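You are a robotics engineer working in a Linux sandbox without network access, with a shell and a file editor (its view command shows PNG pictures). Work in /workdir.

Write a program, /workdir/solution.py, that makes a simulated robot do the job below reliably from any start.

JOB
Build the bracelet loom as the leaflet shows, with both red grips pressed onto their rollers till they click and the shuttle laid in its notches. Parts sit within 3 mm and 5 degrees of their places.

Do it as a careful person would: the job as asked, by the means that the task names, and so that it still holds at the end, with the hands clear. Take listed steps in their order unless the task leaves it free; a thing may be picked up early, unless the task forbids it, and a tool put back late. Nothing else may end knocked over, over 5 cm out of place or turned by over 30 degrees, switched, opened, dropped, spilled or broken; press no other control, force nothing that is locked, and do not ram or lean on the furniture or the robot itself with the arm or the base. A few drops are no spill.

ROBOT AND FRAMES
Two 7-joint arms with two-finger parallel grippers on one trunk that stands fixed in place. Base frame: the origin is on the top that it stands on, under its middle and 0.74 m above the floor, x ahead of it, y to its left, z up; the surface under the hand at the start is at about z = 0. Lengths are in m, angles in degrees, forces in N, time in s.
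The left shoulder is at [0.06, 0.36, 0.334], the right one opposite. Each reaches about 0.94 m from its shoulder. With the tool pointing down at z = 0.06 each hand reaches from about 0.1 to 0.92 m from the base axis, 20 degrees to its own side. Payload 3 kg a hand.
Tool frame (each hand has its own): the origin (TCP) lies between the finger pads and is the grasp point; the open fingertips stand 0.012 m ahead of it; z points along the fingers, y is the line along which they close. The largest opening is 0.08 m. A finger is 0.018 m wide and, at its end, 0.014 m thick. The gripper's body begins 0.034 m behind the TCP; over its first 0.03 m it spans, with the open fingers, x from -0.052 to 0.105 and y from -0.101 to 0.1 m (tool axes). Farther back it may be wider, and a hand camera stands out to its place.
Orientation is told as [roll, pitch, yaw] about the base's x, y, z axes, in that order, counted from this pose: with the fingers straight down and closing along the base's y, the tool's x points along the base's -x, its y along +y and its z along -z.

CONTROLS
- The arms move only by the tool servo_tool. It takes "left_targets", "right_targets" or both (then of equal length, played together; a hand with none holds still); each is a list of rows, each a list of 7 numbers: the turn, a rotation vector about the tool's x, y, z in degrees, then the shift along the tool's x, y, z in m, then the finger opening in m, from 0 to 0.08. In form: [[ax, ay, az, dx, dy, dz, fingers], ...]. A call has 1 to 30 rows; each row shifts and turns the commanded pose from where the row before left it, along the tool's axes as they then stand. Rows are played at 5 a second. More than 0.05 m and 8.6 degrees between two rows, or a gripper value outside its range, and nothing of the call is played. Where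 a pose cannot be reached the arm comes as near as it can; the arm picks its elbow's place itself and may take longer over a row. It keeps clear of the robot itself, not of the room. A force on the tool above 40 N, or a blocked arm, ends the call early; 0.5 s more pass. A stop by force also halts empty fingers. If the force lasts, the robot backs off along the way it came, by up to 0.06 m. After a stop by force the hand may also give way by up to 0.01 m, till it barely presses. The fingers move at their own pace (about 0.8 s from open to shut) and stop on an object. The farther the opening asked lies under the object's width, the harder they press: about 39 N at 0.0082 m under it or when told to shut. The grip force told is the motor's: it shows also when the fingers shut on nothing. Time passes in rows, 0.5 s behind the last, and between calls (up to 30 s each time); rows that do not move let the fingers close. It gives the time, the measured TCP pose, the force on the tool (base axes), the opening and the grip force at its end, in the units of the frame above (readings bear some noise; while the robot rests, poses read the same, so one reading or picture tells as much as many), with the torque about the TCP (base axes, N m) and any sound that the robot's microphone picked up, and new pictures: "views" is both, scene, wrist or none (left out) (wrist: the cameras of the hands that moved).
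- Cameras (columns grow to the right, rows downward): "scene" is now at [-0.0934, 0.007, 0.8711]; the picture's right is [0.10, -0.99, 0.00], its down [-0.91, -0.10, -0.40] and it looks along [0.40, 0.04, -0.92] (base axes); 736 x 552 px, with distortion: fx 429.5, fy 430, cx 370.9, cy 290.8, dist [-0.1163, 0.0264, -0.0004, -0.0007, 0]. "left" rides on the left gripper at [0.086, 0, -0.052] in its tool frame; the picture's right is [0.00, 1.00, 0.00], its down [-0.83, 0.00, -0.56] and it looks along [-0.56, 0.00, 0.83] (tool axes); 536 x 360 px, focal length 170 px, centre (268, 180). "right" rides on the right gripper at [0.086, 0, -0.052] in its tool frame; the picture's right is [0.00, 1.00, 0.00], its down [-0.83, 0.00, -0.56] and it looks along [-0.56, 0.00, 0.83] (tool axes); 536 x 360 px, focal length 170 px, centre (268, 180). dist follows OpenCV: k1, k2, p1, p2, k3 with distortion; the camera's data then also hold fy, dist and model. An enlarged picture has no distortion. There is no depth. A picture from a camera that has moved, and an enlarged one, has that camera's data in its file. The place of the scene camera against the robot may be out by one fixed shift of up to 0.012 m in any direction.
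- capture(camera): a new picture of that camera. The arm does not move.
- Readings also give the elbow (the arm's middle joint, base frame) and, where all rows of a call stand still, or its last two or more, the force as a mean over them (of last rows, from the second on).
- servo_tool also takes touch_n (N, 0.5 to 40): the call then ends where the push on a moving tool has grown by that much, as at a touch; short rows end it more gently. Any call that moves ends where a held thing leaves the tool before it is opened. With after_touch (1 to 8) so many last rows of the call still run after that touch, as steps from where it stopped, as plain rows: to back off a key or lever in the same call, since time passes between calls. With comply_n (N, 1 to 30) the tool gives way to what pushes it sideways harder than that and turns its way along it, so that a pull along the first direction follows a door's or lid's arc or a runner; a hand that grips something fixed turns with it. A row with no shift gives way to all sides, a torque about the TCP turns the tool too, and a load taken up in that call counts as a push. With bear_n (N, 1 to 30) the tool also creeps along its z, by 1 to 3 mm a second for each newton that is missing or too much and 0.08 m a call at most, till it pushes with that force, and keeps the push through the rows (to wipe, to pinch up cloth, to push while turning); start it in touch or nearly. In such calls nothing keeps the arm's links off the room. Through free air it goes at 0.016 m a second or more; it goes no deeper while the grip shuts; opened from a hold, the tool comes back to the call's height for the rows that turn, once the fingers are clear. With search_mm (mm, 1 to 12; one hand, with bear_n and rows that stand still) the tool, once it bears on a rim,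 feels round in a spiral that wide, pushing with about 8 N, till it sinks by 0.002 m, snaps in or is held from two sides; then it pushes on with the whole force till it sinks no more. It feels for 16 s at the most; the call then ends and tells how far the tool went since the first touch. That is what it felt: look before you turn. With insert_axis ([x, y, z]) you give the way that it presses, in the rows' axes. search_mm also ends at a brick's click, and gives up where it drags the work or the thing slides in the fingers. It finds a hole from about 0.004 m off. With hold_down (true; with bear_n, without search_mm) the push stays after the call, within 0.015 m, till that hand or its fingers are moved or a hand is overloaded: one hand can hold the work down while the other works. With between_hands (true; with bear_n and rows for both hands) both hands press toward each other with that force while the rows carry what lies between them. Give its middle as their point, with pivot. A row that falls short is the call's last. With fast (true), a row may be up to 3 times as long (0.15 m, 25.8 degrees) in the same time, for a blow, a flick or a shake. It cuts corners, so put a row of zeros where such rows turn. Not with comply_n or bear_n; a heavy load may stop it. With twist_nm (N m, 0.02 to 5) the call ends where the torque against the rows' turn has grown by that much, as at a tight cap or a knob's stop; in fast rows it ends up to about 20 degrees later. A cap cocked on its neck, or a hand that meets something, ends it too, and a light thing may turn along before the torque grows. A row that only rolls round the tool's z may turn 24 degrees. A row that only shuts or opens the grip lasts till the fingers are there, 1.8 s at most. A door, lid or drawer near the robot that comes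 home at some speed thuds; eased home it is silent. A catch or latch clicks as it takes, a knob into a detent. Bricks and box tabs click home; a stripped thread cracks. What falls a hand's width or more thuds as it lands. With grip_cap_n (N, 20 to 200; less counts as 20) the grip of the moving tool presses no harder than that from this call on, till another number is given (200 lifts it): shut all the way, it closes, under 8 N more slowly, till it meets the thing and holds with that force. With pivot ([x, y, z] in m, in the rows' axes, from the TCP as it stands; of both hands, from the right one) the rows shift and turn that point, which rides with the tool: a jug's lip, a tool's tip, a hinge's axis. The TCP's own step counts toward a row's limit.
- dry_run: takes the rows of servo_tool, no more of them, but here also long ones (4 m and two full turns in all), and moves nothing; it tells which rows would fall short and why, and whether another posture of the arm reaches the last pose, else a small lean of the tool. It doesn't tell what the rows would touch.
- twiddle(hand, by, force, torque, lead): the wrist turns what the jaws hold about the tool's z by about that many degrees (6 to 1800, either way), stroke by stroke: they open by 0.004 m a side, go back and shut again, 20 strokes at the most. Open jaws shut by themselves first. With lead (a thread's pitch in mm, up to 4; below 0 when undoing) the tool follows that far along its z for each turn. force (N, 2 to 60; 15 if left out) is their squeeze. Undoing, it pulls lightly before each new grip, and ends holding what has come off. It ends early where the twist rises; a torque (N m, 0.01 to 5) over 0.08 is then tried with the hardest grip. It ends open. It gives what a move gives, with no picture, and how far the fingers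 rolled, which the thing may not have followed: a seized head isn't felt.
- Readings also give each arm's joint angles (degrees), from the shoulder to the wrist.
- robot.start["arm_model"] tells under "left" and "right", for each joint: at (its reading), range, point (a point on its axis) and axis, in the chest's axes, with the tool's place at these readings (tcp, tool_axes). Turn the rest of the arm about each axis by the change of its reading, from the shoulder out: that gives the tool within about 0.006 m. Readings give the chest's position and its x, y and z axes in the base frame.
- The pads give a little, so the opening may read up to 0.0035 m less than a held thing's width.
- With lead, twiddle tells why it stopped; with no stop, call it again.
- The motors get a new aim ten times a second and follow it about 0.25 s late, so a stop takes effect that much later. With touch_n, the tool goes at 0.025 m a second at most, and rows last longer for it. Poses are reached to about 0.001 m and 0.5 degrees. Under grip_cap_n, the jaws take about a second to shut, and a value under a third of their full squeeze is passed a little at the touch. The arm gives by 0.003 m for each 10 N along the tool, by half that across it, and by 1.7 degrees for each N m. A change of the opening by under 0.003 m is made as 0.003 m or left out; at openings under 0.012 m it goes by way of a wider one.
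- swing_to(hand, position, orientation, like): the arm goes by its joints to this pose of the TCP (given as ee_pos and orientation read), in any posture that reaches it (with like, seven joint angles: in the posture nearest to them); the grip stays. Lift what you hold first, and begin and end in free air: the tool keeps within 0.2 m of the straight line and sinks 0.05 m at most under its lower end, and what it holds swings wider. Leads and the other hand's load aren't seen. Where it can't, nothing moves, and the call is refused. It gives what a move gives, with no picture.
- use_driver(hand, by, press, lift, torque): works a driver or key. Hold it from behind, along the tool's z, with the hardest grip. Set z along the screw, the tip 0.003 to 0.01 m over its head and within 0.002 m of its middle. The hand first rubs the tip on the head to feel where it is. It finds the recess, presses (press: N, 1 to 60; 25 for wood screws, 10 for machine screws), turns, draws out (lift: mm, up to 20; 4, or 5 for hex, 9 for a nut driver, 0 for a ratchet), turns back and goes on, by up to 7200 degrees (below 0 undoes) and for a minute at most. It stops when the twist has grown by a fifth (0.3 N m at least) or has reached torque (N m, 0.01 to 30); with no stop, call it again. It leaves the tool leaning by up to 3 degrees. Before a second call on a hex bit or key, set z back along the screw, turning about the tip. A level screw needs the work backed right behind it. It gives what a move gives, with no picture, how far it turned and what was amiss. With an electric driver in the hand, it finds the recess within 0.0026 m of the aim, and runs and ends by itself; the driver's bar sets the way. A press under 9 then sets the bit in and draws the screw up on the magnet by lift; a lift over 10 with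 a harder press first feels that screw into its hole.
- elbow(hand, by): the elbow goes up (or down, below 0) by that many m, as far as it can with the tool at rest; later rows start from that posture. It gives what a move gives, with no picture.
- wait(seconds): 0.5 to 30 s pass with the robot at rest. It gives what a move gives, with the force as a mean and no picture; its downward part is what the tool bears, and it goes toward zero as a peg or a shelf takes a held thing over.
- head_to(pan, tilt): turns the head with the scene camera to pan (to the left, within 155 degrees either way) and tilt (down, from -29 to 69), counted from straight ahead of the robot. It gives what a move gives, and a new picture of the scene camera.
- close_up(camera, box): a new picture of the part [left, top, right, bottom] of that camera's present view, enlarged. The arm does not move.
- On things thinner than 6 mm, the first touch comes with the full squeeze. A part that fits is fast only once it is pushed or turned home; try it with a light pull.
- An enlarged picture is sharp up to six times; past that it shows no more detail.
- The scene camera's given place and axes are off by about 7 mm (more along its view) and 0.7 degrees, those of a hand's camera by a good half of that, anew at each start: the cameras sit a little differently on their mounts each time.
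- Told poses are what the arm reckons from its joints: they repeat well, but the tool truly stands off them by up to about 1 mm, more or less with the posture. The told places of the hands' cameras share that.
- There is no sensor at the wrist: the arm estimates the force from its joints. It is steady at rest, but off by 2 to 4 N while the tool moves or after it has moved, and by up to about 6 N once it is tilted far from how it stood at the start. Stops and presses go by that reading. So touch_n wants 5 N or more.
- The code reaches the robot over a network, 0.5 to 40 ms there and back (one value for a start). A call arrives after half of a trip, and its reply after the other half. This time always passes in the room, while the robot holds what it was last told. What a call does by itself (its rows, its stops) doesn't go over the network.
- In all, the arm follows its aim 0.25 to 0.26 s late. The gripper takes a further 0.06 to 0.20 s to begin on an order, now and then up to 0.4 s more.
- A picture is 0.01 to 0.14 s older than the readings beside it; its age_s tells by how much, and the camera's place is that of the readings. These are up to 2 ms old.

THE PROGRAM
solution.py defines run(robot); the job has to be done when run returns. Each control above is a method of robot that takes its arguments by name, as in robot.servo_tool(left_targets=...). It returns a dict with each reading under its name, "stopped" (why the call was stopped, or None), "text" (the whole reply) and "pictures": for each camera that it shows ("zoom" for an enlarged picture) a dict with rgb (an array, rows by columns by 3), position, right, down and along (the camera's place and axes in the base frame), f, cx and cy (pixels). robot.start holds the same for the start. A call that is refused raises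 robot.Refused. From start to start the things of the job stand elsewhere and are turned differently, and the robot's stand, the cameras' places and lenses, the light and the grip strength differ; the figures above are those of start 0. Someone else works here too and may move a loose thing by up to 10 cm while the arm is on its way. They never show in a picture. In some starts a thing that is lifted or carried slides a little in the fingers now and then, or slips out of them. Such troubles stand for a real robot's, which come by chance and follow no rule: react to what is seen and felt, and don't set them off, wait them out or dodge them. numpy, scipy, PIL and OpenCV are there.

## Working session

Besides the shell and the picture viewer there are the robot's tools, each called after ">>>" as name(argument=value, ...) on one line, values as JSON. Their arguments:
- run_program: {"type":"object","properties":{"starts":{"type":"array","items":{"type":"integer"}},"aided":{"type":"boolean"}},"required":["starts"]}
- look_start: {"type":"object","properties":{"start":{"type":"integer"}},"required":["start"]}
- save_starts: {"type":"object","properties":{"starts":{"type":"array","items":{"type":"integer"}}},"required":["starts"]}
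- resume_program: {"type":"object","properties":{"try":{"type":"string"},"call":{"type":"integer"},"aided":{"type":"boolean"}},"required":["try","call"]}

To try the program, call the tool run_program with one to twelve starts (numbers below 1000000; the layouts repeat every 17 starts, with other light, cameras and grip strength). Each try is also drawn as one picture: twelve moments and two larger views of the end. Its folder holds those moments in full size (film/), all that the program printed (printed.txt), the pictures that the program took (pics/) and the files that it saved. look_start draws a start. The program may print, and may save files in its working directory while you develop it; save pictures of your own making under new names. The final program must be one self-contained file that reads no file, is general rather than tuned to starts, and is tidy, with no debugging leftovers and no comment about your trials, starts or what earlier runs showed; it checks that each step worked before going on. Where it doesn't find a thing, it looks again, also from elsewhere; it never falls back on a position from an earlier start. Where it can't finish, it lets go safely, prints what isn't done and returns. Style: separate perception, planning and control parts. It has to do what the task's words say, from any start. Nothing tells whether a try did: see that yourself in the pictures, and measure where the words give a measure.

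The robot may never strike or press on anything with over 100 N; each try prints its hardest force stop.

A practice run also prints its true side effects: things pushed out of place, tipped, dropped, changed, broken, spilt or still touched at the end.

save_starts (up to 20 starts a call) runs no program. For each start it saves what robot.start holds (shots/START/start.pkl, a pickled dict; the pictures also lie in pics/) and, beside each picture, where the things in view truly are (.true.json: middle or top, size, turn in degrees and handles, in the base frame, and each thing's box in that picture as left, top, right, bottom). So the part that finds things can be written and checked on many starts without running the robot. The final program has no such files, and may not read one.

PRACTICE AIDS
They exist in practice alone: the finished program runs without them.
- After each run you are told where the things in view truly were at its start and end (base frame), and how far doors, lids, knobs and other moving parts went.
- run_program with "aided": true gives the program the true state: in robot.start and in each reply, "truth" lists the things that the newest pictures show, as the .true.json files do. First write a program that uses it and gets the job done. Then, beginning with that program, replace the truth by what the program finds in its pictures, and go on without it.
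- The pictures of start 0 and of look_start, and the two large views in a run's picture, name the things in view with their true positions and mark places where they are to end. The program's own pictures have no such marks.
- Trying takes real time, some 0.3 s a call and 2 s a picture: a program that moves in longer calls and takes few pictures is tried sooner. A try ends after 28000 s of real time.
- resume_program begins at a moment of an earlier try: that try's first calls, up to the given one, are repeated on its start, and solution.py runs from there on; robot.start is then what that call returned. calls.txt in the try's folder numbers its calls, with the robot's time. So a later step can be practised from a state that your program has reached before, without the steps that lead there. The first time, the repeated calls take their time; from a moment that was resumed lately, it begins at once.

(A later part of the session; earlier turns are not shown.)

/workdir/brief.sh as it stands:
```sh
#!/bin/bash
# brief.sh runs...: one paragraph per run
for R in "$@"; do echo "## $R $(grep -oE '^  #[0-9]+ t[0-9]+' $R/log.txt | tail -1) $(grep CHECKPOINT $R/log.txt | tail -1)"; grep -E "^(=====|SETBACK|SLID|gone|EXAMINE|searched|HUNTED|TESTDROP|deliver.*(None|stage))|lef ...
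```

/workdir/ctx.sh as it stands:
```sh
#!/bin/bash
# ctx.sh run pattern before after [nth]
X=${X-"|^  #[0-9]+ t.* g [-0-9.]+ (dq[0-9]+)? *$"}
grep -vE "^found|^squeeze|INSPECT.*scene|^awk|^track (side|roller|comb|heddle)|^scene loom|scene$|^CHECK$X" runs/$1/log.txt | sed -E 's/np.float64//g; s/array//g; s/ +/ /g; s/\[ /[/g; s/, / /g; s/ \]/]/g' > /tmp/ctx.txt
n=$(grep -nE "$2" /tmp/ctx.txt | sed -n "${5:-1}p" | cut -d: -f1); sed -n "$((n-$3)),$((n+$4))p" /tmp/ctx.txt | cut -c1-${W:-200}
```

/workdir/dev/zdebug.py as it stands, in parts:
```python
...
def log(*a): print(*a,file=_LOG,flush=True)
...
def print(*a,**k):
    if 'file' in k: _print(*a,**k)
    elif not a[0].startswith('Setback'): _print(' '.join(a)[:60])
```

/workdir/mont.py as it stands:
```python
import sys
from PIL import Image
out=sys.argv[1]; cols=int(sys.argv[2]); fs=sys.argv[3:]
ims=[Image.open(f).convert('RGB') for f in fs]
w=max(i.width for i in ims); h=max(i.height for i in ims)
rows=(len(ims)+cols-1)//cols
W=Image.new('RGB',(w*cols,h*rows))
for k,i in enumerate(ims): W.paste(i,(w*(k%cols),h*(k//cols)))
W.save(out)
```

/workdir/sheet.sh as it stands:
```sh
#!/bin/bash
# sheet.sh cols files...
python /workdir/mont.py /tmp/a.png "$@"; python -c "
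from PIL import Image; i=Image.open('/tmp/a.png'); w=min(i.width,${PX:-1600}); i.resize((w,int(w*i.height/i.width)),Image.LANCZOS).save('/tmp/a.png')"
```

```bash
cd /workdir; W=90 ./brief.sh runs/044_*
```

```text
## runs/044_start119   #627 t905 CHECKPOINT 613 cpu 249
clear shuttle R True;stage;back side L 0.3;front side L 1.1;slide;L roller L 0.6;R roller R 4.1 lean 15;L grip L 7.7 lean 35;squeeze L grip 1.0;R grip R 8.7 lean 45;squeeze R grip 3.3;L comb L 2.1;R comb R 2.3;EXAMINE L roller 0.83 [ 0.84 -0.18 -0.23 -19.44 0.23 0.13];heddle R 0.2;EXAMINE L roller 0.85 [ 0.84 0.05 -0.12 -16.74 0.26 0.19];shuttle R 1.3;
## runs/044_start120   #619 t877 CHECKPOINT 605 cpu 194
back side L 0.6;front side L 0.6;L roller R 0.7;SLID;! roller has slid in the fingers or its place has moved ;R roller R 3.2 lean 15;SLID;! roller has slid in the fingers or its place has moved ;L grip R 10.1 lean 55;stage;L grip R 0.6;squeeze L grip 1.1;R grip R 15.1 lean 35;stage;R grip L 1.3;squeeze R grip 1.2;L comb L 2.3;R comb R 2.4;heddle R 0.1;shuttle R 3.8;
## runs/044_start121   #543 t763 CHECKPOINT 529 cpu 169
front side L 0.1;back side L 0.7 lean 15;L roller R 0.4;R roller L 0.4;R grip L 6.5 lean 35;squeeze R grip 0.6;L grip L 6.8 lean 45;squeeze L grip 2.4;R comb R 1.9;L comb R 2.3;heddle R 0.3;shuttle R 2.1;
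## runs/044_start122   #559 t784 CHECKPOINT 545 cpu 176
front side L 0.2;back side L 1.7 lean 15;L roller R 1.7;R roller R 3.6 lean 15;R grip R 5.8 lean 45;squeeze R grip 1.8;L grip R 5.8 lean 45;squeeze L grip 1.9;L comb L 2.2;searched 0.1;R comb R 2.4;heddle R 0.2;shuttle R 3.2;EXAMINE R roller 0.86 [ 0.3 -0.08 -0.26 12.77 0.07 -0.04];
## runs/044_start123   #574 t944 CHECKPOINT 559 cpu 358
clear grip L True;! grip is not where it was ;HUNTED grip 4 0.78 [0.2 0.4 0.5] z0.011 tilt0;back side L 0.3;front side L 1.0 lean 15;clear grip R True;stage;4x slide;L roller R 1.1;EXAMINE L roller 0.79 [-0.73 0.34 -0.02 -9.81 0.18 -0.19];R roller R 10.6 lean 15;stage;R roller L 2.6 lean 15;L grip R 10.0 lean 35;12x ! grip has slid in the fingers or its place has moved ;
## runs/044_start124   #553 t779 CHECKPOINT 539 cpu 185
back side L 0.1;front side L 0.2;R roller R 0.2;L roller R 0.9;R grip L 7.1 lean 35;squeeze R grip 1.2;L grip R 8.7 lean 45;squeeze L grip 1.0;R comb R 2.0;L comb L 2.4;heddle R 0.2;shuttle R 1.1;
## runs/044_start125   #833 t1339 CHECKPOINT 819 cpu 415
front side L 0.2;DROP#77;HUNTED side 4 0.78 [0.6 0.6 0. ] z0.04 tilt0;front side L 0.2;back side L 1.3 lean 15;slide;R roller R 0.8;searched 2.6;searched 2.3;! R roller does not go in ;R roller R 3.1 lean 15;L grip L 6.6 lean 45;squeeze L grip 0.9;R grip R 7.0 lean 35;SLID;squeeze R grip 1.7;L comb R 2.1;R comb L 2.2;DROP#502;HUNTED comb 4 0.71 [-0.5 0.3 0.7] z0.076 tilt44;R comb R 1.6 lean 14;2x SLID;! comb has slid in the fingers or its place has moved ;heddle R 0.2;drag shuttle R 1.7 [ 92. -40. 0.];HUNTED shuttle 4 0.79 [-0.2 -0.2 0.4] z0.009 tilt0;shuttle R 1.6;SLID;! shuttle has slid in the fingers or its place has moved ;stage;shuttle R 1.8 lean 15;SLID;searched 3.76;searched 3.36;! shuttle does not go in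 ;searched 3.55;searched 3.15;! shuttle does not go in ;EXAMINE L roller 0.85 [ -1.29 -0.62 -0.28 -21.05 -0.1 0.02];stage;shuttle L 2.3 lean 15;stage;shuttle L 1.2;
## runs/044_start126   #624 t896 CHECKPOINT 610 cpu 192
HUNTED grip 2 0.66 [-0.2 -0.5 0.5] z0.011 tilt0;back side L 0.7;front side L 1.4 lean 15;L roller L 0.7;R roller R 2.0 lean 15;L grip R 6.2 lean 55;squeeze L grip 1.2;R grip L 9.7;stage;R grip L 5.8 lean 45;squeeze R grip 1.3;L comb R 1.9;R comb R 2.3;searched 3.02;searched 2.62;! R comb does not go in ;heddle R 0.2;shuttle R 3.2 lean 15;DROP#563;! shuttle does not come along ;shuttle R 4.8;SLID;
## runs/044_start127   #632 t972 CHECKPOINT 618 cpu 255
HUNTED roller 2 0.71 [ 0.9 -1.3 -0. ] z0.013 tilt90;front side L 0.3;back side L 0.5;L roller R 3.0;R roller R 12.6 lean 15;stage;R roller R 0.4;L grip R 5.7 lean 45;squeeze L grip 1.5;R grip L 8.9 lean 35;squeeze R grip 1.9;L comb L 2.3;R comb R 3.1;heddle R 0.2;shuttle R 1.4;SLID;! shuttle has slid in the fingers or its place has moved ;letgo;HUNTED shuttle 2 0.79 [-0.9 -0.5 0.4] z0.009 tilt0;shuttle R 0.9;
```

```bash
cd /workdir; X="" W=200 ./ctx.sh 044_start123 "grip has slid" 34 32; grep -E "^(site|===== slide)" runs/044_start123/log.txt
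```

```text
 #394 t593.5 swing_to right 0 [0.4186 -0.4366 0.4139] [0.1 -0.2 32.8] F [0.2 -0.5 0.5] M [-0.17 0.05 -0.04] g 0.0796 dq1 
scene seats 0.94 0.95 0.57 0.83
===== left grip right 10.0 lean 35
 #397 t610.9 servo_tool right 2 [0.4188 -0.4364 0.4138] [0.1 -0.2 33.0] F [0.3 -0.4 0.6] M [-0.19 0.06 -0.05] g 0.0554 
 #398 t613.0 swing_to right 0 [0.2896 -0.2766 0.0916] [0.1 35.1 -37.5] F [0.5 -2.7 1.5] M [0.1 0.05 -0.04] g 0.0554 dq2 
 #400 view 142 right
confirm grip 0.91 [0. 0.47 -0.17 -0.12 -0. 0.]
 #401 t615.4 servo_tool right 4 [0.26 -0.2871 0.0568] [0.2 35.0 -37.2] F [-0.7 -2.8 0.1] M [0.26 0.06 -0.26] g 0.0554 
 #402 view 143 right
confirm grip 0.85 [0. 0.01 0.4 -0.76 0. 0.]
 #403 t616.6 servo_tool right 3 [0.2585 -0.2873 0.0549] [0.2 35.0 -36.7] F [-1.3 -2.6 0.2] M [0.2 0.02 -0.23] g 0.0554 
 #404 t618.5 servo_tool right 2 {'touch_n': 7} [0.2432 -0.293 0.0222] [0.2 35.0 -36.8] F [0.2 -0.9 1.4] M [-0.01 0.1 -0.2] g 0.0554 
 #405 t619.7 servo_tool right 3 [0.2431 -0.2931 0.0221] [0.2 35.0 -36.7] F [0.1 -0.8 1.3] M [-0.01 0.11 -0.2] g 0.0554 
 #406 t621.0 servo_tool right 2 [0.2432 -0.293 0.022] [0.2 35.0 -36.3] F [-0.6 -2.0 0.9] M [0.07 0.11 -0.13] g 0.0323 
 #407 t621.9 servo_tool right 2 [0.2432 -0.293 0.022] [0.2 35.0 -36.3] F [-0.7 -1.9 1.0] M [0.07 0.1 -0.14] g 0.0323 
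 #408 t623.2 servo_tool right 1 {'touch_n': 14} [0.2474 -0.2915 0.0413] [0.1 35.0 -36.3] F [1.5 -1.9 -0.5] M [0.07 0.29 -0.11] g 0.0323 
 #409 t624.9 servo_tool right 6 [0.2892 -0.2765 0.0922] [0.1 35.0 -36.3] F [-0.4 -2.7 -0.2] M [0.16 0.1 -0.14] g 0.0323 
 #410 view 144 right
track grip (0.93 ([0.42 0.19 0.04 -0.  -0.06 0.]))
deliver grip right (7.1 'lean' 60 '')
 #411 t629.4 servo_tool left 2 [0.4189 0.4364 0.4136] [-0.3 0.0 -33.0] F [-0.7 -0.2 -0.1] M [-0.01 -0.23 -0.05] g 0.0796 
 #412 t633.3 swing_to right 0 [0.3448 -0.0501 0.2348] [58.4 1.1 171.3] F [2.3 -3.3 -0.4] M [-0.08 0.1 -0.59] g 0.0323 dq0 
 #413 t635.4 swing_to right 0 [0.2557 0.0183 0.1298] [45.3 -45.1 -87.0] F [0.5 -1.9 0.6] M [-0.38 -0.06 -0.12] g 0.0323 dq2 
 #414 t638.3 swing_to left 0 [0.4183 0.139 0.2105] [0.0 -35.2 -135.2] F [-0.2 -0.6 0.6] M [0.21 -0.04 0.14] g 0.0796 dq4 
 #416 view 145 right
 #417 view 146 left
loom 0.86 base [0.11 0.98 0.32 -0.01 0.01 -0.35] play [2.53 1.18 -0.44 0.19 -0.32 0.05]
track grip (0.8 ([-0.75 0.2  0.98 0.02 0.04 0.05])) (0.81 ([-0.94 0.21 0.96 0.01 0.57 0.06])) (0.81 ([-0.94 0.21 0.96 0.01 0.56 0.06]))
 #418 t644.0 servo_tool right 3 {'touch_n': 10.5} [0.2882 0.0427 0.0606] [45.3 -45.1 -87.1] F [2.5 -2.2 0.3] M [-0.35 0.07 -0.13] g 0.0323 
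 #419 t645.1 servo_tool right 3 [0.2882 0.0426 0.0607] [45.3 -45.1 -87.1] F [2.2 -2.5 0.3] M [-0.34 0.06 -0.1] g 0.0323 
 #420 view 147 right
 #421 view 148 left
loom 0.81 base [-1.46 10.49 -0.17 0.02 0.04 0.83] play [8.42 0.95 0.02 0.17 0.36 -0.29]
track grip (0.56 ([0.21 0.12 0.37 -0.  -0.05 -0.01])) (0.53 ([1.54 0.14 0.36 0.  -4.65 0.01])) (0.43 ([-6.66 0.  8.26 -0.02 -0.94 -0.02]))
SETBACK the grip has slid in the fingers or its place has moved 
 #423 t651.6 servo_tool right 4 {'touch_n': 14} [0.2884 0.043 0.1599] [45.2 -45.1 -87.5] F [3.7 -1.8 0.5] M [-0.45 0.16 -0.32] g 0.0323 
 #424 view 149 right
track grip (0.86 ([0.54 0.18 0.26 -0.  -0.04 0.01]))
deliver grip right (5.1 'lean' 55 '')
 #425 t657.2 swing_to left 0 [0.4252 0.1318 0.2109] [0.1 -35.2 -135.0] F [-1.3 -1.4 0.3] M [0.18 -0.15 0.1] g 0.0796 dq52 
 #426 t658.5 swing_to right 0 [0.2954 0.0359 0.1303] [0.3 -55.0 -51.4] F [2.8 -2.5 0.3] M [-0.34 0.19 -0.26] g 0.0323 dq2 
 #428 view 150 right
 #429 view 151 left
loom 0.44 base [0.99 -1.05 -0.58 -0.06 0.01 -0.52] play [-0.59 -1.59 5.12 -0.03 -0.08 0.06]
loom 0.74 base [0.8 -8.4 -0.78 -0.01 0.02 -0.37] play [2.51 -0.11 1.53 0.17 0. -0.]
track grip (0.67 ([-1.78 0.07 2.39 0.02 -0.04 0.02])) (0.71 ([-3.52 0.15 0.46 -0.01 9.29 -0.01])) (0.69 ([-3.31 0.17 0.55 -0.01 8.4  0.]))
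SETBACK the grip has slid in the fingers or its place has moved 
 #431 t664.0 servo_tool right 1 {'touch_n': 14} [0.2955 0.0357 0.1596] [0.5 -55.0 -51.6] F [2.4 -2.0 -1.0] M [-0.38 -0.01 -0.31] g 0.0323 
 #432 t667.0 swing_to left 0 [0.4187 0.4361 0.4139] [-0.2 0.0 -32.8] F [-0.5 -1.7 0.4] M [0.28 -0.06 -0.07] g 0.0796 dq1 
 #433 t672.4 swing_to right 0 [0.4185 -0.4363 0.4135] [-0.1 -0.2 33.3] F [1.1 -2.7 -1.4] M [0.0 0.16 -0.08] g 0.0323 dq0 
scene seats 0.95 0.92 0.59 0.8
 #436 view 154 right
track grip (0.92 ([0.92 0.24 0.17 -0.01 -0.03 -0.01]))
deliver grip right (7.1 'lean' 60 '')
 #437 t681.1 swing_to right 0 [0.3533 -0.2547 0.3402] [39.2 23.6 137.8] F [2.4 -2.6 -1.9] M [-0.09 0.33 -0.35] g 0.0323 dq1 
 #438 t684.2 swing_to right 0 [0.2561 0.0174 0.1305] [45.5 -45.4 -87.3] F [1.1 -4.1 -1.4] M [-0.22 -0.2 0.05] g 0.0323 dq2 
 #439 t687.1 swing_to left 0 [0.4182 0.1398 0.2114] [0.0 -34.9 -135.3] F [-1.2 -0.7 1.1] M [0.24 -0.25 0.07] g 0.0796 dq5 
 #441 view 155 right
 #442 view 156 left
loom 0.86 base [0.2 1.3 0.41 -0.01 0. -0.34] play [2.52 1.21 -0.09 0.21 -0.27 0.01]
track grip (0.82 ([-0.82 0.22 1.14 0.01 0.01 0.04])) (0.82 ([-0.95 0.21 1.14 0.01 0.35 0.06])) (0.82 ([-0.95 0.21 1.14 0.01 0.35 0.05]))
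 #443 t693.0 servo_tool right 3 {'touch_n': 10.5} [0.2884 0.0423 0.0596] [45.5 -45.4 -87.3] F [1.8 -2.9 -0.9] M [-0.37 -0.06 -0.16] g 0.0323 
 #444 t694.1 servo_tool right 3 [0.2884 0.0423 0.0598] [45.5 -45.3 -87.3] F [1.9 -2.8 -0.8] M [-0.37 -0.05 -0.17] g 0.0323 
 #445 view 157 right
 #446 view 158 left
loom 0.81 base [-1.46 8.88 -0.25 0.03 0.01 0.74] play [7.58 0.63 0.13 0.19 0.31 -0.28]
track grip (0.58 ([0.06 0.09 0.56 -0.  -0.07 -0.01])) (0.59 ([1.15 0.13 0.53 0.01 -3.64 0.02])) (0.45 ([-6.27 -0.18 7.54 -0.02 -0.76 0.]))
site 42.9 [37.66 18.59  0.    0.    0.   23.  ]
site 29.3 [-37.66 -18.59   0.     0.     0.    23.  ]
===== slide
site 19.0 [-41.04  -8.91   0.     0.     0.    23.  ]
===== slide
===== slide
===== slide
```

```bash
cd /workdir/runs/044_start123; PX=1500 ../../sheet.sh 2 o145.jpg o146.jpg o147.jpg o148.jpg
```

```text
(no output)
```

View /tmp/a.png

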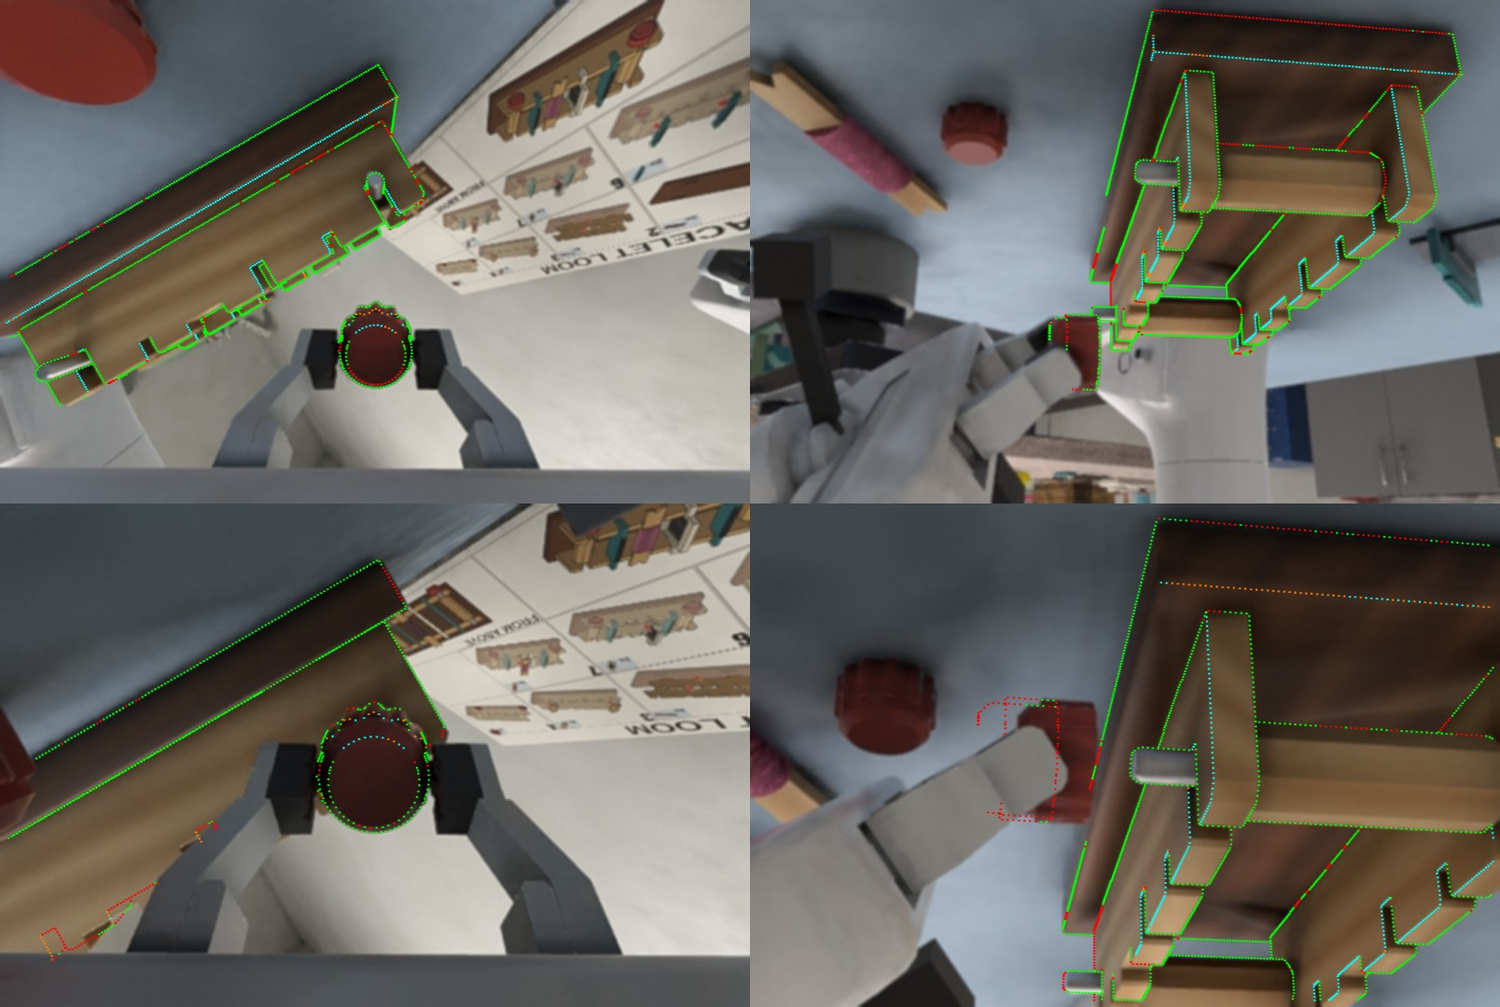

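```bash
cd /workdir; sed -n 95,345p dev/p2_perception.py; cat dev/replay.py
```

```text
def told_pose(picture, camera, state):
    """Where the robot reckons a camera to be."""
    if camera in HANDS:
        return state.tools[camera] @ HAND_CAMERA
    axes = np.array([picture["right"], picture["down"], picture["along"]]).T
    return make_pose(Rotation.from_matrix(axes).as_matrix(), picture["position"])


def window_round(picture, points):
    """The part of a camera's picture that holds points, which are given in the camera's frame."""
    flat = points[:, :2] / np.maximum(points[:, 2:], 0.01)
    if picture.get("dist") is not None:
        square = dot(flat, flat)[:, None].clip(max=2)
        flat = flat * (1 + picture["dist"][0] * square + picture["dist"][1] * square ** 2)
    size = np.array(picture["rgb"].shape[1::-1])
    pixels = (flat * picture["f"] + (picture["cx"], picture["cy"])).clip(0, size)
    half = size * np.clip((np.ptp(pixels, axis=0) / size).max(), 1 / 6, 1) / 2
    middle = ((pixels.min(axis=0) + pixels.max(axis=0)) / 2).clip(half, size - half)
    return np.r_[middle - half, middle + half].round().astype(int).tolist()


def padded(shape, pose, margin):
    """Corners of a box that holds a posed shape with a margin to spare."""
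    return apply(pose, box(*zip(shape.low - margin, shape.high + margin)) / MM)


class View:
    """A picture without distortion, with its camera and the robot's state at that moment."""

    def __init__(self, picture, camera, mount, cast, state):
        rgb = picture["rgb"]
        self.focal = picture["f"]
        self.centre = np.array([picture["cx"], picture["cy"]]) - 0.5
        if picture.get("dist") is not None:
            pinhole = np.diag([self.focal, self.focal, 1.0])
            pinhole[:2, 2] = self.centre
            lens = pinhole.copy()
            lens[1, 1] = picture["fy"]
            rgb = cv2.undistort(rgb, lens, np.asarray(picture["dist"], float), None, pinhole)
        self.image = cv2.GaussianBlur(rgb.astype(np.float32), (0, 0), 0.8)
        self.size = np.array(rgb.shape[1::-1])
        self.told = told_pose(picture, camera, state)
        self.mount, self.play, self.state = mount, Correction(), state
        self._chroma, self._misses = chroma(self.image) - cast, {}
        self.shade_leeway = 1.25 + 4 * ramp(self.image.mean(axis=-1), 75, 15) ** 2
        self.covered = self._robot_mask()

    def pose(self):
        return self.told @ self.play.local @ self.mount.local

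    def project(self, points):
        seen = apply(inverse(self.pose()), points)
        return seen[..., :2] / np.maximum(seen[..., 2:], 1e-3) * self.focal + self.centre

    def scale(self, place):
        """Pixels to the metre at a place."""
        return self.focal / np.linalg.norm(place - self.pose()[:3, 3])

    def on_plane(self, pixels, height):
        """Where the rays through pixels meet a level plane."""
        camera, flat = self.pose(), (np.asarray(pixels) - self.centre) / self.focal
        rays = np.concatenate([flat, np.ones_like(flat[..., :1])], axis=-1) @ camera[:3, :3].T
        return camera[:3, 3] + rays * (height - camera[2, 3]) / np.minimum(rays[..., 2:], -1e-6)

    def likeness(self, colour, leeway=1.0):
        """How much each pixel looks like a colour, from 0 to 1."""
        if colour not in self._misses:
            start, end, width = (np.float32(value) for value in COLOURS[colour])
            stroke, offset = end - start, self._chroma - start
            share = np.clip(offset @ stroke / (stroke @ stroke), 0, 1)
            miss = np.linalg.norm(offset - share[..., None] * stroke, axis=-1)
            self._misses[colour] = miss / width
        return ramp(self._misses[colour] / leeway, 1, 0.5).astype(np.float32)

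    def paint(self, mask, corners, origin=(0, 0)):
        """Fills in the outline of a convex piece, as far as it lies before the camera."""
        depths = apply(inverse(self.pose()), corners)[:, 2:] - 0.02
        ahead = depths[:, 0] > 0
        if ahead.any():
            shares = depths[ahead, None] / (depths[ahead, None] - depths[~ahead])
            cuts = corners[ahead, None] * (1 - shares) + corners[~ahead] * shares
            pixels = self.project(np.vstack([corners[ahead], cuts.reshape(-1, 3)])) - origin
            cv2.fillConvexPoly(mask, cv2.convexHull(np.int32(np.round(pixels * 16))), 1, shift=4)

    def _robot_mask(self):
        """Pixels that show the robot rather than the table."""
        mask = np.zeros(self.size[::-1], np.uint8)
        for hand in HANDS:
            balls = apply(inverse(self.pose()), arm_balls(hand, self.state.joints[hand]))
            for ball, radius in zip(balls[1:], BALL_RADII[1:]):
                if ball[2] > 1.5 * radius:
                    self.paint(mask, apply(self.pose(), ball + radius * UNIT_BALL))
        return mask

    def solids(self, bodies):
        """Shapes and poses of some bodies and of both grippers at the moment of the picture."""
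        tools, openings = self.state.tools, self.state.openings
        solids = [(body.shape, body.pose(tools)) for body in bodies]
        for hand in HANDS:
            solids += [(PALM, tools[hand]), *finger_solids(tools[hand], openings[hand])]
        return solids


class Edges:
    """The edges of a body that a view should show, and the evidence for them in the picture."""

    STEP = 0.75

    def __init__(self, view, body, others):
        self.view, self.body = view, body
        shape, pose = body.shape, body.pose(view.state.tools)
        eye = view.pose()[:3, 3]
        sight = unit(apply(inverse(pose), eye) - shape.edge_points)
        first, second = shape.edge_normals
        facing = np.stack([dot(first, sight), dot(second, sight)])
        # A flat face that is seen at a grazing angle mirrors the room and has no colour of its own.
        rim = (facing - np.where(dot(first, second) < 0.3, 0.1, 0)).prod(axis=0) < 0
        crease = (facing.min(axis=0) > 0.15) & (dot(first, second) < 0.3)
        across = np.cross(shape.edge_directions, sight)
        chosen = (rim | crease) & (np.linalg.norm(across, axis=1) > 0.25)
        across = unit(across * np.sign(dot(across, first + second))[:, None])
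        inset = (first + second) / (1 + dot(first, second))[:, None]
        points = shape.edge_points + (rim * shape.bevel)[:, None] * (across - inset)

        world = apply(pose, shape.edge_points)
        pixels = view.project(world)
        chosen &= ((pixels > 4) & (pixels < view.size - 5)).all(axis=1)
        index = np.flatnonzero(chosen)
        index = index[view.covered[tuple(pixels[index].round().astype(int).T[::-1])] == 0]
        for solid, place in view.solids([body, *(other for other in others if other is not body)]):
            local = inverse(place)
            index = index[~solid.hides(apply(local, eye), apply(local, world[index]))]
        self.points, self.across, self.rim = points[index], across[index], rim[index]
        self.directions, self.colours = shape.edge_directions[index], shape.edge_colours[index]

    def scan(self, reach, off_colour=0.1):
        """Scores, along the normal of each edge point, how much the picture looks like that edge.

        Sheen can hide a part's colour, so an edge of another colour still counts as off_colour.
        """
        view, pose = self.view, self.body.pose(self.view.state.tools)
        self.world = apply(pose, self.points)
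        self.seen = apply(inverse(view.pose()), self.world)
        self.scale = view.focal / np.maximum(self.seen[:, 2], 0.01)
        self.pixels = view.project(self.world)
        along = unit(view.project(apply(pose, self.points + MM * self.directions)) - self.pixels)
        outward = view.project(apply(pose, self.points + MM * self.across)) - self.pixels
        self.normals = unit(outward - along * dot(outward, along)[:, None])
        self.reach = np.clip(reach * self.scale, 2, 50)
        count = int(self.reach.max() / self.STEP) + 8
        self.offsets = np.arange(-count, count + 1) * self.STEP
        grid = np.float32(self.pixels[:, None] + self.offsets[:, None] * self.normals[:, None])

        def sample(image):
            return cv2.remap(image, grid, None, cv2.INTER_LINEAR, borderMode=cv2.BORDER_REPLICATE)

        profile = sample(view.image)
        self.slope = np.linalg.norm(gaussian_filter1d(profile, 1.2, axis=1, order=1), axis=-1)
        contrast = self.slope / (gaussian_filter1d(profile.mean(axis=-1), 4, axis=1) + 40)
        likeness = np.zeros(grid.shape[:2], np.float32)
        for colour in np.unique(self.colours):
            rows = self.colours == colour
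            likeness[rows] = sample(view.likeness(colour, view.shade_leeway))[rows]
        likeness = off_colour + (1 - off_colour) * gaussian_filter1d(likeness, 1.5, axis=1)
        inside, outside = np.roll(likeness, 5, axis=1), np.roll(likeness, -5, axis=1)
        plausible = inside * np.where(self.rim[:, None], 1 - 0.5 * outside, 0.5 * outside)
        before, after = np.roll(self.slope, 1, axis=1), np.roll(self.slope, -1, axis=1)
        peaks = (self.slope >= before) & (self.slope > after)
        peaks &= np.abs(self.offsets) <= self.reach[:, None]
        self.scores = peaks * plausible * contrast ** 2 / (contrast ** 2 + 0.025 ** 2)

    def match(self, expected):
        """Offset in pixels and score of the best edge near an expected offset, for each point."""
        nearness = np.exp(-2 * ((self.offsets - expected[:, None]) / self.reach[:, None]) ** 2)
        best = (self.scores * nearness).argmax(axis=1).clip(1, len(self.offsets) - 2)
        rows = np.arange(len(best))
        before, at, after = (self.slope[rows, best + k] for k in (-1, 0, 1))
        fine = 0.5 * (after - before) / np.maximum(2 * at - before - after, 1e-6)
        return self.offsets[best] + self.STEP * fine.clip(-1, 1), self.scores[rows, best]

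    def jacobians(self):
        """How each point moves along its normal when one of the frames under it is moved."""
        view = self.view
        depth = -dot(self.normals, self.seen[:, :2] / self.seen[:, 2:])
        pull = np.c_[self.normals, depth] * self.scale[:, None]
        camera = -np.c_[pull, np.cross(self.seen, pull)]
        found = {view.mount: camera, view.play: camera}
        for frame in self.body.chain():
            pose = frame.pose(view.state.tools)
            local = pull @ view.pose()[:3, :3].T @ pose[:3, :3]
            found[frame] = np.c_[local, np.cross(apply(inverse(pose), self.world), local)]
        return found


def visible_edges(views, bodies, others):
    edges = [Edges(view, body, others) for view in views for body in bodies]
    return [edge for edge in edges if len(edge.points) > 3]


def fit(views, bodies, spreads, others=(), reaches=FINE):
    """Adjusts frames until the edges of the bodies lie on the edges in the pictures.

    spreads tells for each frame to adjust how far it may be off; others may hide the bodies.
    """
    columns = {frame: slice(6 * k, 6 * k + 6) for k, frame in enumerate(spreads)}
    back = {frame: inverse(frame.expected()) for frame in spreads}
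    units = np.repeat([MM, np.radians(1)], 3)
    stiffness = np.concatenate([(np.array(spread) * units) ** -2.0 for spread in spreads.values()])
    for reach in reaches:
        terms = []
        for edges in visible_edges(views, bodies, others):
            edges.scan(reach, 0.3 * ramp(reach, 6 * MM, 2.5 * MM))
            jacobian = np.zeros((len(edges.points), len(stiffness)))
            for frame, block in edges.jacobians().items():
                if frame in columns:
                    jacobian[:, columns[frame]] = block
            terms.append((edges, jacobian))
        drift = np.concatenate([to_twist(back[frame] @ frame.local) for frame in spreads])
        step = np.zeros(len(stiffness))
        for tolerance in (1.0, 0.6, 0.4, 0.3):
            normal, gradient = np.diag(stiffness), -stiffness * drift
            for edges, jacobian in terms:
                expected = jacobian @ step
                offsets, scores = edges.match(expected)
                variance = 8 * (0.3 ** 2 + (0.12 * MM * edges.scale) ** 2)
                miss = (offsets - expected) / (tolerance * edges.reach)
                weighted = jacobian.T * (scores ** 2 / variance / (1 + miss ** 2) ** 2)
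                normal, gradient = normal + weighted @ jacobian, gradient + weighted @ offsets
            step = np.linalg.solve(normal, gradient)
        for frame, column in columns.items():
            frame.local = frame.local @ from_twist(step[column])


def agreement(views, bodies, others=()):
    """The share of the bodies' visible edges that the pictures bear out, from 0 to 1."""
    found = total = 0.0
    for edges in visible_edges(views, bodies, others):
        edges.scan(0.8 * MM)
        weights = np.where(edges.rim, 1, 0.5)
        found += ramp(edges.scores.max(axis=1) / weights, 0.1, 0.4) @ weights
        total += weights.sum()
    return found / (total + 4)


def silhouette(view, shape, pose, colours=COLOURS, corner=(0, 0), size=None):
    """Mask of a shape, or of its pieces of some colours, in a window of the picture."""
    mask = np.zeros((view.size if size is None else size)[::-1], np.uint8)
    for corners, colour in zip(shape.pieces, shape.colours):
        if colour in colours:
            view.paint(mask, apply(pose, corners), corner)
    return mask
exec(open('/workdir/dev/offline.py').read())
def log(*a): pass
def load_worlds(run):
    out={}
    with open(run+'/worlds.pkl','rb') as f:
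        while True:
            try: i,s,t=pickle.load(f)
            except EOFError: break
            out[i]=(s,t)
    return out
class Run:
    def __init__(s,name):
        s.name=name; s.path='/workdir/runs/'+name; s.V=load_views(s.path); s.W=load_worlds(s.path); s.lines=open(s.path+'/log.txt').read().split('\n')
    def at(s,i):
        restore(B,s.W[i][0]); return B.world
    def view(s,i): return mkview(s.V[i])
    def events(s,prefix):
        """(line, ids of the views taken just before it)"""
        ids=[]; fresh=True
        for l in s.lines:
            w=l.split()
            if len(w)>2 and w[0][0]=="#" and w[1]!="view" and "INSPECT" in prefix: continue
            if len(w)>2 and w[1]=='view':
                ids=[int(w[2])] if fresh else ids+[int(w[2])]; fresh=False
            else:
                if l.startswith(prefix) and not fresh: yield l,ids
                fresh=True
B=Builder(Fake())
```

```bash
cd /workdir; cat dev/common.py; cat > dev/t_jump.py <<'E'
import glob,re,sys,numpy as np,collections
S=collections.defaultdict(list)
for run in sorted(sum((glob.glob(f'runs/{p}*') for p in sys.argv[1:]),[])):
    try: L=open(run+'/log.txt').read().split('\n')
    except: continue
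    kind=None
    for i,l in enumerate(L):
        if l.startswith('deliver'): kind,n=l.split()[1],0
        if l.startswith('===== s') and 'shuttle' not in l: kind,n=l.split()[1],0
        if l.startswith('loom') and not L[i-1].startswith('loom'):
            v=[np.array(x.split(),float) for x in re.findall(r'\[([^]]*)\]',l)]
            S[kind,min(n,3)].append((np.linalg.norm(v[0][:3]),np.linalg.norm(v[1][:3]),run[5:],L[i-1].split()[2],l)); n+=1
for k in sorted(S):
    a=np.array([x[0] for x in S[k]]); p=np.array([x[1] for x in S[k]]); print(k,len(a),np.percentile(a,(50,90,100)).round(1),np.percentile(p,(50,90,100)).round(1))
for k in sorted(S):
    for x in S[k]:
        if x[0]>3.5 and k[1] in(1,2) and '044_start123' not in x[2]: print(k,*x[2:])
E
python dev/t_jump.py 037 04
```

```text
import pickle,json,time,sys,glob,os
for f in sorted(glob.glob('/workdir/dev/p[0-9]*.py')): exec(compile(open(f).read(),f,'exec'))
from PIL import Image
np.set_printoptions(suppress=True,linewidth=200,precision=3)
def tw(T): t=to_twist(T); return np.r_[t[:3]*1000,np.degrees(t[3:])].round(2)
def overlay(view,bodies,others=(),s=2,reach=0.001):
    im=cv2.resize(view.image.clip(0,255).astype('u1'),None,fx=s,fy=s,interpolation=cv2.INTER_CUBIC)
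    for e in visible_edges([view],bodies,others):
        e.scan(reach); o,sc=e.match(np.zeros(len(e.points)))
        for p,c,r in zip(e.pixels,sc,e.rim):
            cv2.circle(im,tuple((((p+.5)*s-.5)*4).round().astype(int).tolist()),3,((0,255,0) if r else (0,255,255)) if c>.25 else (255,0,0) if r else (255,128,0),-1,cv2.LINE_AA,2)
    return im
def grid(ims,cols,out='/tmp/a.png'):
    h=max(i.shape[0] for i in ims); w=max(i.shape[1] for i in ims); rows=-(-len(ims)//cols)
    W=np.zeros((h*rows,w*cols,3),'u1')
    for k,i in enumerate(ims): W[k//cols*h:k//cols*h+i.shape[0],k%cols*w:k%cols*w+i.shape[1]]=i
    Image.fromarray(W).save(out)
def state_of(st):
    return RobotState({h:np.array(st[h+'_joint angles']) for h in HANDS},{h:make_pose(Rotation.from_euler('xyz',st[h+'_orientation'],degrees=True).as_matrix(),st[h+'_ee_pos'])@FINGERS_DOWN for h in HANDS},{h:st[h+'_finger_gap'] for h in HANDS})
def truth_of(s):
    T={}
    for c in ['scene','left','right']:
        for t in json.load(open(f'/workdir/shots/{s}/pics/000_{c}.true.json'))['things']: T[(t['name'],tuple(t['centre']))]=t
    return list(T.values())
def load_views(run):
    out={}
    with open(run+'/views.pkl','rb') as f:
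        while True:
            try: i,p,cam,m,cast,st=pickle.load(f)
            except EOFError: break
            out[i]=(p,cam,m,cast,st)
    return out
def mkview(rec,mounts=None):
    p,cam,m,cast,st=rec; p=dict(p,rgb=cv2.imdecode(p['rgb'],1))
    v=View(p,cam,mounts[cam] if mounts else Frame(m),cast,RobotState(**st)); v.camera=cam; return v
('comb', 0) 53 [1.  1.6 2.3] [1.5 2.8 3.4]
('comb', 1) 52 [0.4 0.7 1.2] [1.4 2.8 3.4]
('comb', 2) 52 [0.4 0.6 1. ] [1.5 2.8 3.5]
('comb', 3) 51 [0.4 0.7 1.6] [1.5 2.5 2.8]
('grip', 0) 80 [1.2 2.3 5.9] [1.9 3.3 5.4]
('grip', 1) 75 [ 1.1  4.9 10.6] [2.2 6.4 8.7]
('grip', 2) 68 [0.6 1.5 4.5] [1.8 3.  6.3]
('grip', 3) 130 [0.8 2.9 4.9] [1.8 3.4 9.6]
('heddle', 0) 25 [0.9 1.2 1.6] [1.7 2.6 3.3]
('heddle', 1) 25 [0.3 0.4 0.6] [1.7 2.5 3. ]
('heddle', 2) 25 [0.3 0.5 0.8] [1.6 2.6 3.2]
('heddle', 3) 25 [0.4 0.6 2. ] [1.6 2.7 3.2]
('roller', 0) 74 [0.9 1.5 1.9] [1.5 2.5 3. ]
('roller', 1) 71 [0.4 0.7 1.2] [1.5 2.5 3.1]
('roller', 2) 70 [0.3 0.7 1.2] [1.5 2.6 3.5]
('roller', 3) 69 [0.4 0.6 1. ] [1.5 2.3 3.5]
('secret', 0) 4 [1.2 1.4 1.4] [0. 0. 0.]
('secret', 1) 4 [2.5 5.  6. ] [1.1 2.4 2.9]
('shuttle', 0) 33 [1.  1.6 2. ] [1.4 2.5 3.5]
('shuttle', 1) 31 [0.4 0.6 0.7] [1.4 2.3 3.8]
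('shuttle', 2) 30 [0.4 0.6 0.8] [1.5 2.5 3.9]
('shuttle', 3) 28 [0.4 0.6 2. ] [1.3 2.2 3.2]
('side', 0) 74 [0.8 1.3 1.7] [1.3 2.6 5.2]
('side', 1) 74 [0.4 0.6 1.2] [1.4 2.8 4.2]
('side', 2) 74 [0.3 0.6 0.9] [1.6 2.7 4.3]
('side', 3) 74 [0.4 0.8 1. ] [1.4 2.2 3.3]
('slide', 0) 24 [0.7 1.4 1.7] [0. 0. 0.]
('squeeze', 0) 63 [0.9 1.6 3.3] [1.5 2.4 3.3]
('squeeze', 1) 63 [1.  1.9 2.9] [1.4 2.4 4. ]
('grip', 1) 037_start37 153 loom 0.67 base [ 0.08  3.69  1.07  0.02 -0.01  1.36] play [ 3.61  1.9  -4.25 -0.05 -0.01 -0.3 ]
('grip', 1) 037_start43 169 loom 0.57 base [ 0.87  4.21 -3.48  0.04  0.02  0.12] play [ 0.51 -0.75  0.34  0.07  0.04 -0.1 ]
('grip', 1) 041_start105 120 loom 0.94 base [ 0.46 -3.49 -1.2  -0.   -0.01  0.33] play [ 2.13 -0.92  0.51  0.13 -0.   -0.14]
('grip', 1) 041_start108 131 loom 0.79 base [ 0.94  3.64  0.58 -0.01  0.01 -0.01] play [-0.81 -1.76 -2.69  0.18  0.01  0.09]
('grip', 1) 041_start109 128 loom 0.71 base [ 1.14  3.68  0.64 -0.    0.   -0.08] play [ 3.49  1.49  2.72 -0.01  0.07  0.02]
('grip', 1) 044_start126 128 loom 0.64 base [-0.11  3.7   0.56  0.02  0.02  1.51] play [ 3.27  2.42 -5.32 -0.01 -0.05 -0.27]
('grip', 2) 037_start37 155 loom 0.67 base [-1.14 -4.29 -0.26  0.02 -0.   -0.12] play [-0.19  0.54 -4.61  0.03 -0.14 -0.29]
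('grip', 2) 037_start43 171 loom 0.57 base [-0.57 -3.46 -0.5   0.01 -0.   -0.01] play [ 0.24 -0.01 -3.03  0.09  0.06  0.03]
('grip', 2) 041_start105 122 loom 0.82 base [-0.37  4.51  0.27 -0.01  0.02 -0.14] play [-1.9   0.54  0.35  0.09 -0.14 -0.12]
('grip', 2) 041_start108 133 loom 0.74 base [-0.86 -3.51 -0.67  0.   -0.02  0.06] play [-0.21 -0.29  0.14  0.12  0.05  0.02]
('secret', 1) 037_start37 59 loom 0.06 base [-5.75 -1.69 -0.19  0.   -0.   -0.93] play [ 0.15  0.24  1.22 -0.03 -0.01  0.02]
```

```bash
cd /workdir; X="" W=170 ./ctx.sh 044_start125 "shuttle has slid" 28 3 | grep -v "swing_to"; echo ......; X="" W=190 ./ctx.sh 044_start125 "shuttle does not go" 42 3| grep -v "swing_to"
```

```text
locate shuttle free 0.79 flat 0.77 0.0019
HUNTED shuttle 4 0.79 [251.25 191.23 8.6 -0. -0. -113.63] [0.238 0.184 0.03] TRUEMISS [-0.2 -0.2 0.4] z0.009 tilt0
===== shuttle right 1.6 lean 0
 #637 t1002.5 servo_tool right 2 [0.4186 -0.4361 0.4134] [0.0 0.0 33.0] F [1.0 0.9 1.1] M [-0.01 0.3 0.04] g 0.044 
 #641 view 213 right
confirm shuttle 0.83 [0.12 -0.56 0. 0. 0. -0.38]
 #642 t1009.7 servo_tool right 4 [0.2506 0.191 0.0539] [0.1 0.0 -114.0] F [1.1 0.5 1.5] M [-0.01 0.07 0.11] g 0.044 
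 #643 view 214 right
confirm shuttle 0.79 [-0.11 -0.45 0. 0. 0. -0.12]
 #644 t1011.0 servo_tool right 3 [0.2498 0.1919 0.0516] [0.1 0.0 -114.0] F [1.0 0.2 1.6] M [0.08 0.01 0.08] g 0.044 
 #645 t1012.8 servo_tool right 2 {'touch_n': 7} [0.2497 0.1915 0.019] [0.1 0.0 -114.0] F [1.1 0.9 2.1] M [0.03 0.14 0.16] g 0.044 
 #646 t1013.9 servo_tool right 3 [0.25 0.1914 0.0189] [0.1 0.0 -114.0] F [1.2 1.1 2.1] M [0.01 0.15 0.15] g 0.044 
 #647 t1015.2 servo_tool right 2 [0.25 0.1914 0.019] [0.1 0.0 -114.0] F [1.2 1.1 2.3] M [0.01 0.16 0.15] g 0.0236 
 #648 t1016.1 servo_tool right 2 [0.25 0.1914 0.019] [0.1 0.0 -114.0] F [1.2 1.1 2.4] M [0.0 0.16 0.15] g 0.0236 
 #649 t1017.5 servo_tool right 1 {'touch_n': 14} [0.2498 0.192 0.0384] [0.1 0.0 -114.1] F [0.8 1.4 0.0] M [-0.17 0.04 -0.09] g 0.0236 
 #650 t1019.0 servo_tool right 5 [0.2503 0.1913 0.0886] [0.1 0.0 -114.1] F [0.9 1.6 0.5] M [-0.08 0.1 -0.06] g 0.0236 
 #651 view 215 right
track shuttle (0.82 ([0.26 -1.  1.31 -0.  -1.17 -0.1])) (0.8 ([1.08 -3.13 0.78 -10.48 -1.26 -0.02])) (0.81 ([1.13 -2.89 0.76 -8.3  -1.67 0.1]))
deliver shuttle right (1.0 'lean' 0 '')
 #655 view 216 right
 #656 view 217 left
loom 0.86 base [-1.33 0.21 -0.76 -0. -0.03 0.04] play [2.35 -0.72 0.19 0.01 -0.2 -0.]
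track shuttle (0.57 ([0.76 -0.4  1.16 -0.04 -1.57 -0.19])) (0.79 ([-0.19 -3.66 1.66 -14.94 -0.03 0.21])) (0.79 ([-0.2  -3.66 1.66 -14.93 -0.03 0.21]))
SLID
SETBACK the shuttle has slid in the fingers or its place has moved 
 #658 t1031.9 servo_tool right 1 {'touch_n': 14} [0.2774 0.0159 0.1598] [0.0 -0.1 77.7] F [-0.1 0.6 1.4] M [0.05 -0.1 0.0] g 0.0226 
 #659 view 218 right
track shuttle (0.83 ([0.88 -0.3  -0.6  0.  0.13 -0.27])) (0.76 ([0.89 -0.51 -0.41 -2.88 -0.15 -0.03])) (0.66 ([1.7  6.52 -1.93 24.85 4.49 0.11]))
......
 #677 view 223 right
confirm shuttle 0.82 [-0.36 0.02 0. 0. 0. -0.05]
 #678 t1059.8 servo_tool right 3 [0.3798 -0.3791 0.0513] [0.1 14.9 -0.4] F [1.1 0.4 1.9] M [0.12 0.05 0.11] g 0.0437 
 #679 t1061.6 servo_tool right 2 {'touch_n': 7} [0.3801 -0.3792 0.0185] [0.1 14.9 -0.4] F [0.9 0.5 1.7] M [-0.05 -0.01 0.18] g 0.0437 
 #680 t1062.7 servo_tool right 3 [0.3799 -0.3791 0.0186] [0.1 14.9 -0.4] F [1.0 0.5 1.8] M [-0.06 0.0 0.19] g 0.0437 
 #681 t1064.0 servo_tool right 2 [0.3799 -0.3792 0.0186] [0.1 14.9 -0.4] F [0.9 0.5 1.8] M [-0.06 -0.01 0.19] g 0.0236 
 #682 t1065.0 servo_tool right 2 [0.3799 -0.3792 0.0186] [0.1 14.9 -0.4] F [0.9 0.4 1.9] M [-0.05 -0.02 0.19] g 0.0236 
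 #683 t1066.3 servo_tool right 1 {'touch_n': 14} [0.3804 -0.3794 0.0386] [0.1 14.9 -0.4] F [0.3 0.3 0.2] M [0.01 -0.05 -0.02] g 0.0236 
 #684 t1067.8 servo_tool right 5 [0.38 -0.3792 0.0888] [0.1 14.9 -0.3] F [0.2 0.4 0.3] M [0.07 -0.02 -0.02] g 0.0236 
 #685 view 224 right
track shuttle (0.68 ([0.35 -0.62 0.05 -0.02 -0.15 0.26])) (0.81 ([0.59 -1.08 2.06 -0.38 -1.9  -0.15])) (0.81 ([0.58 -1.09 2.05 -0.4  -1.89 -0.16]))
SLID
deliver shuttle right (1.2 'lean' 17 '')
 #690 view 225 right
 #691 view 226 left
loom 0.85 base [-1.37 0.31 -0.15 -0.03 -0.02 0.02] play [2.29 -0.05 -0.19 0.02 -0.17 -0.]
track shuttle (0.55 ([0.13 -0.33 -1.19 -0.06 -0.04 0.55])) (0.57 ([-2.16 1.  -2.24 5.02 4.67 0.53])) (0.55 ([-1.23 1.04 -2.07 5.16 4.8  0.46]))
 #692 t1081.2 servo_tool right 2 {'touch_n': 10.5} [0.2771 0.0159 0.1028] [-0.6 16.9 77.8] F [0.5 0.6 1.2] M [0.05 0.08 0.27] g 0.0229 
 #693 t1082.3 servo_tool right 3 [0.2772 0.0158 0.103] [-0.7 16.9 77.7] F [0.5 0.6 1.2] M [0.04 0.09 0.27] g 0.0229 
 #694 view 227 right
 #695 view 228 left
loom 0.85 base [-0.09 0.09 -0.28 -0.04 -0.04 0.03] play [2.14 0.06 -0.02 0.08 -0.11 -0.04]
track shuttle (0.6 ([0.22 -0.18 -0.93 -0.04 -0.11 0.34])) (0.59 ([-0.58 0.9  -0.12 2.44 1.01 0.17])) (0.55 ([-1.28 0.76 -0.68 2.71 1.99 0.15]))
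 #696 t1084.8 servo_tool right 1 {'touch_n': 10.5} [0.2775 0.0156 0.0937] [-0.7 16.9 77.7] F [0.2 1.3 2.8] M [0.02 0.05 0.23] g 0.0229 
 #697 t1085.9 servo_tool right 3 [0.2775 0.0156 0.0938] [-0.7 16.9 77.7] F [0.2 1.2 2.8] M [0.03 0.04 0.22] g 0.0229 
 #698 view 229 right
 #699 view 230 left
loom 0.84 base [-0.07 0.25 -0.44 -0.05 -0.06 0.02] play [2.42 0.01 0.2 0.08 -0.1 -0.08]
track shuttle (0.6 ([0.28 -0.12 -0.9  -0.04 -0.03 0.32])) (0.58 ([-0.54 0.78 -0.32 2.42 1.32 0.12])) (0.59 ([-0.99 0.72 -0.82 2.96 2.19 0.19]))
 #700 t1088.9 servo_tool right 3 [0.2773 0.0157 0.0929] [-0.1 17.0 77.9] F [0.6 1.7 2.0] M [-0.08 0.1 0.41] g 0.0229 
 #701 t1090.4 servo_tool right 7 {'touch_n': 7} [0.2781 0.0153 0.0882] [-0.1 16.9 77.9] F [0.7 1.7 3.6] M [-0.02 0.12 0.28] g 0.0226 STOP stopped in row 5 (right hand): touch 
felt 4.26 [1.09 -0.25 -4.12 -0.19 0.12 -0.01]
 #702 t1107.3 servo_tool right 2 {'bear_n': 10 'search_mm': 3 'insert_axis': [-0.2907021935982522 0.001669953889132575 0.9568121267475512]} [0.2801 0.0157 0.0877] [-0.4 16.8 79.7] F [-0.8 2.
searched 3.76 [0.17 -2.12 -3.86 0.63 0.01 -1.74]
 #703 t1108.4 servo_tool right 4 {'touch_n': 7} [0.2803 0.0145 0.0874] [-0.3 16.7 78.6] F [0.1 0.9 3.4] M [0.13 -0.09 0.23] g 0.0226 STOP stopped in row 3 (right hand): touch 
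felt 3.46 [1.16 -2.56 -3.25 0.21 -0.09 -0.68]
 #704 t1125.5 servo_tool right 2 {'bear_n': 10 'search_mm': 3 'insert_axis': [-0.2873605198497119 0.005015123939930144 0.9578093652515467]} [0.278 0.0155 0.0873] [-0.3 16.9 79.7] F [-0.4 -2.
searched 3.36 [0.66 -0.11 -3.31 0.53 0.11 -1.74]
 #705 t1126.7 servo_tool right 1 {'touch_n': 14} [0.2777 0.0155 0.0999] [-0.4 16.8 77.4] F [-0.9 0.2 -0.1] M [0.2 -0.16 0.09] g 0.0226 
SETBACK the shuttle does not go in 
 #707 t1130.5 servo_tool right 2 {'touch_n': 14} [0.2767 0.0159 0.1575] [-0.4 16.8 77.0] F [-0.6 0.1 1.2] M [0.13 -0.03 0.14] g 0.0226 
 #708 view 231 right
track shuttle (0.67 ([-0.33 -0.36 -0.15 -0.07 -0.14 0.52])) (0.69 ([0.36 -1.05 -1.49 -2.59 -1.5  -0.02])) (0.69 ([-0.83 -1.03 -3.13 -1.52 2.1  -0.06]))
```

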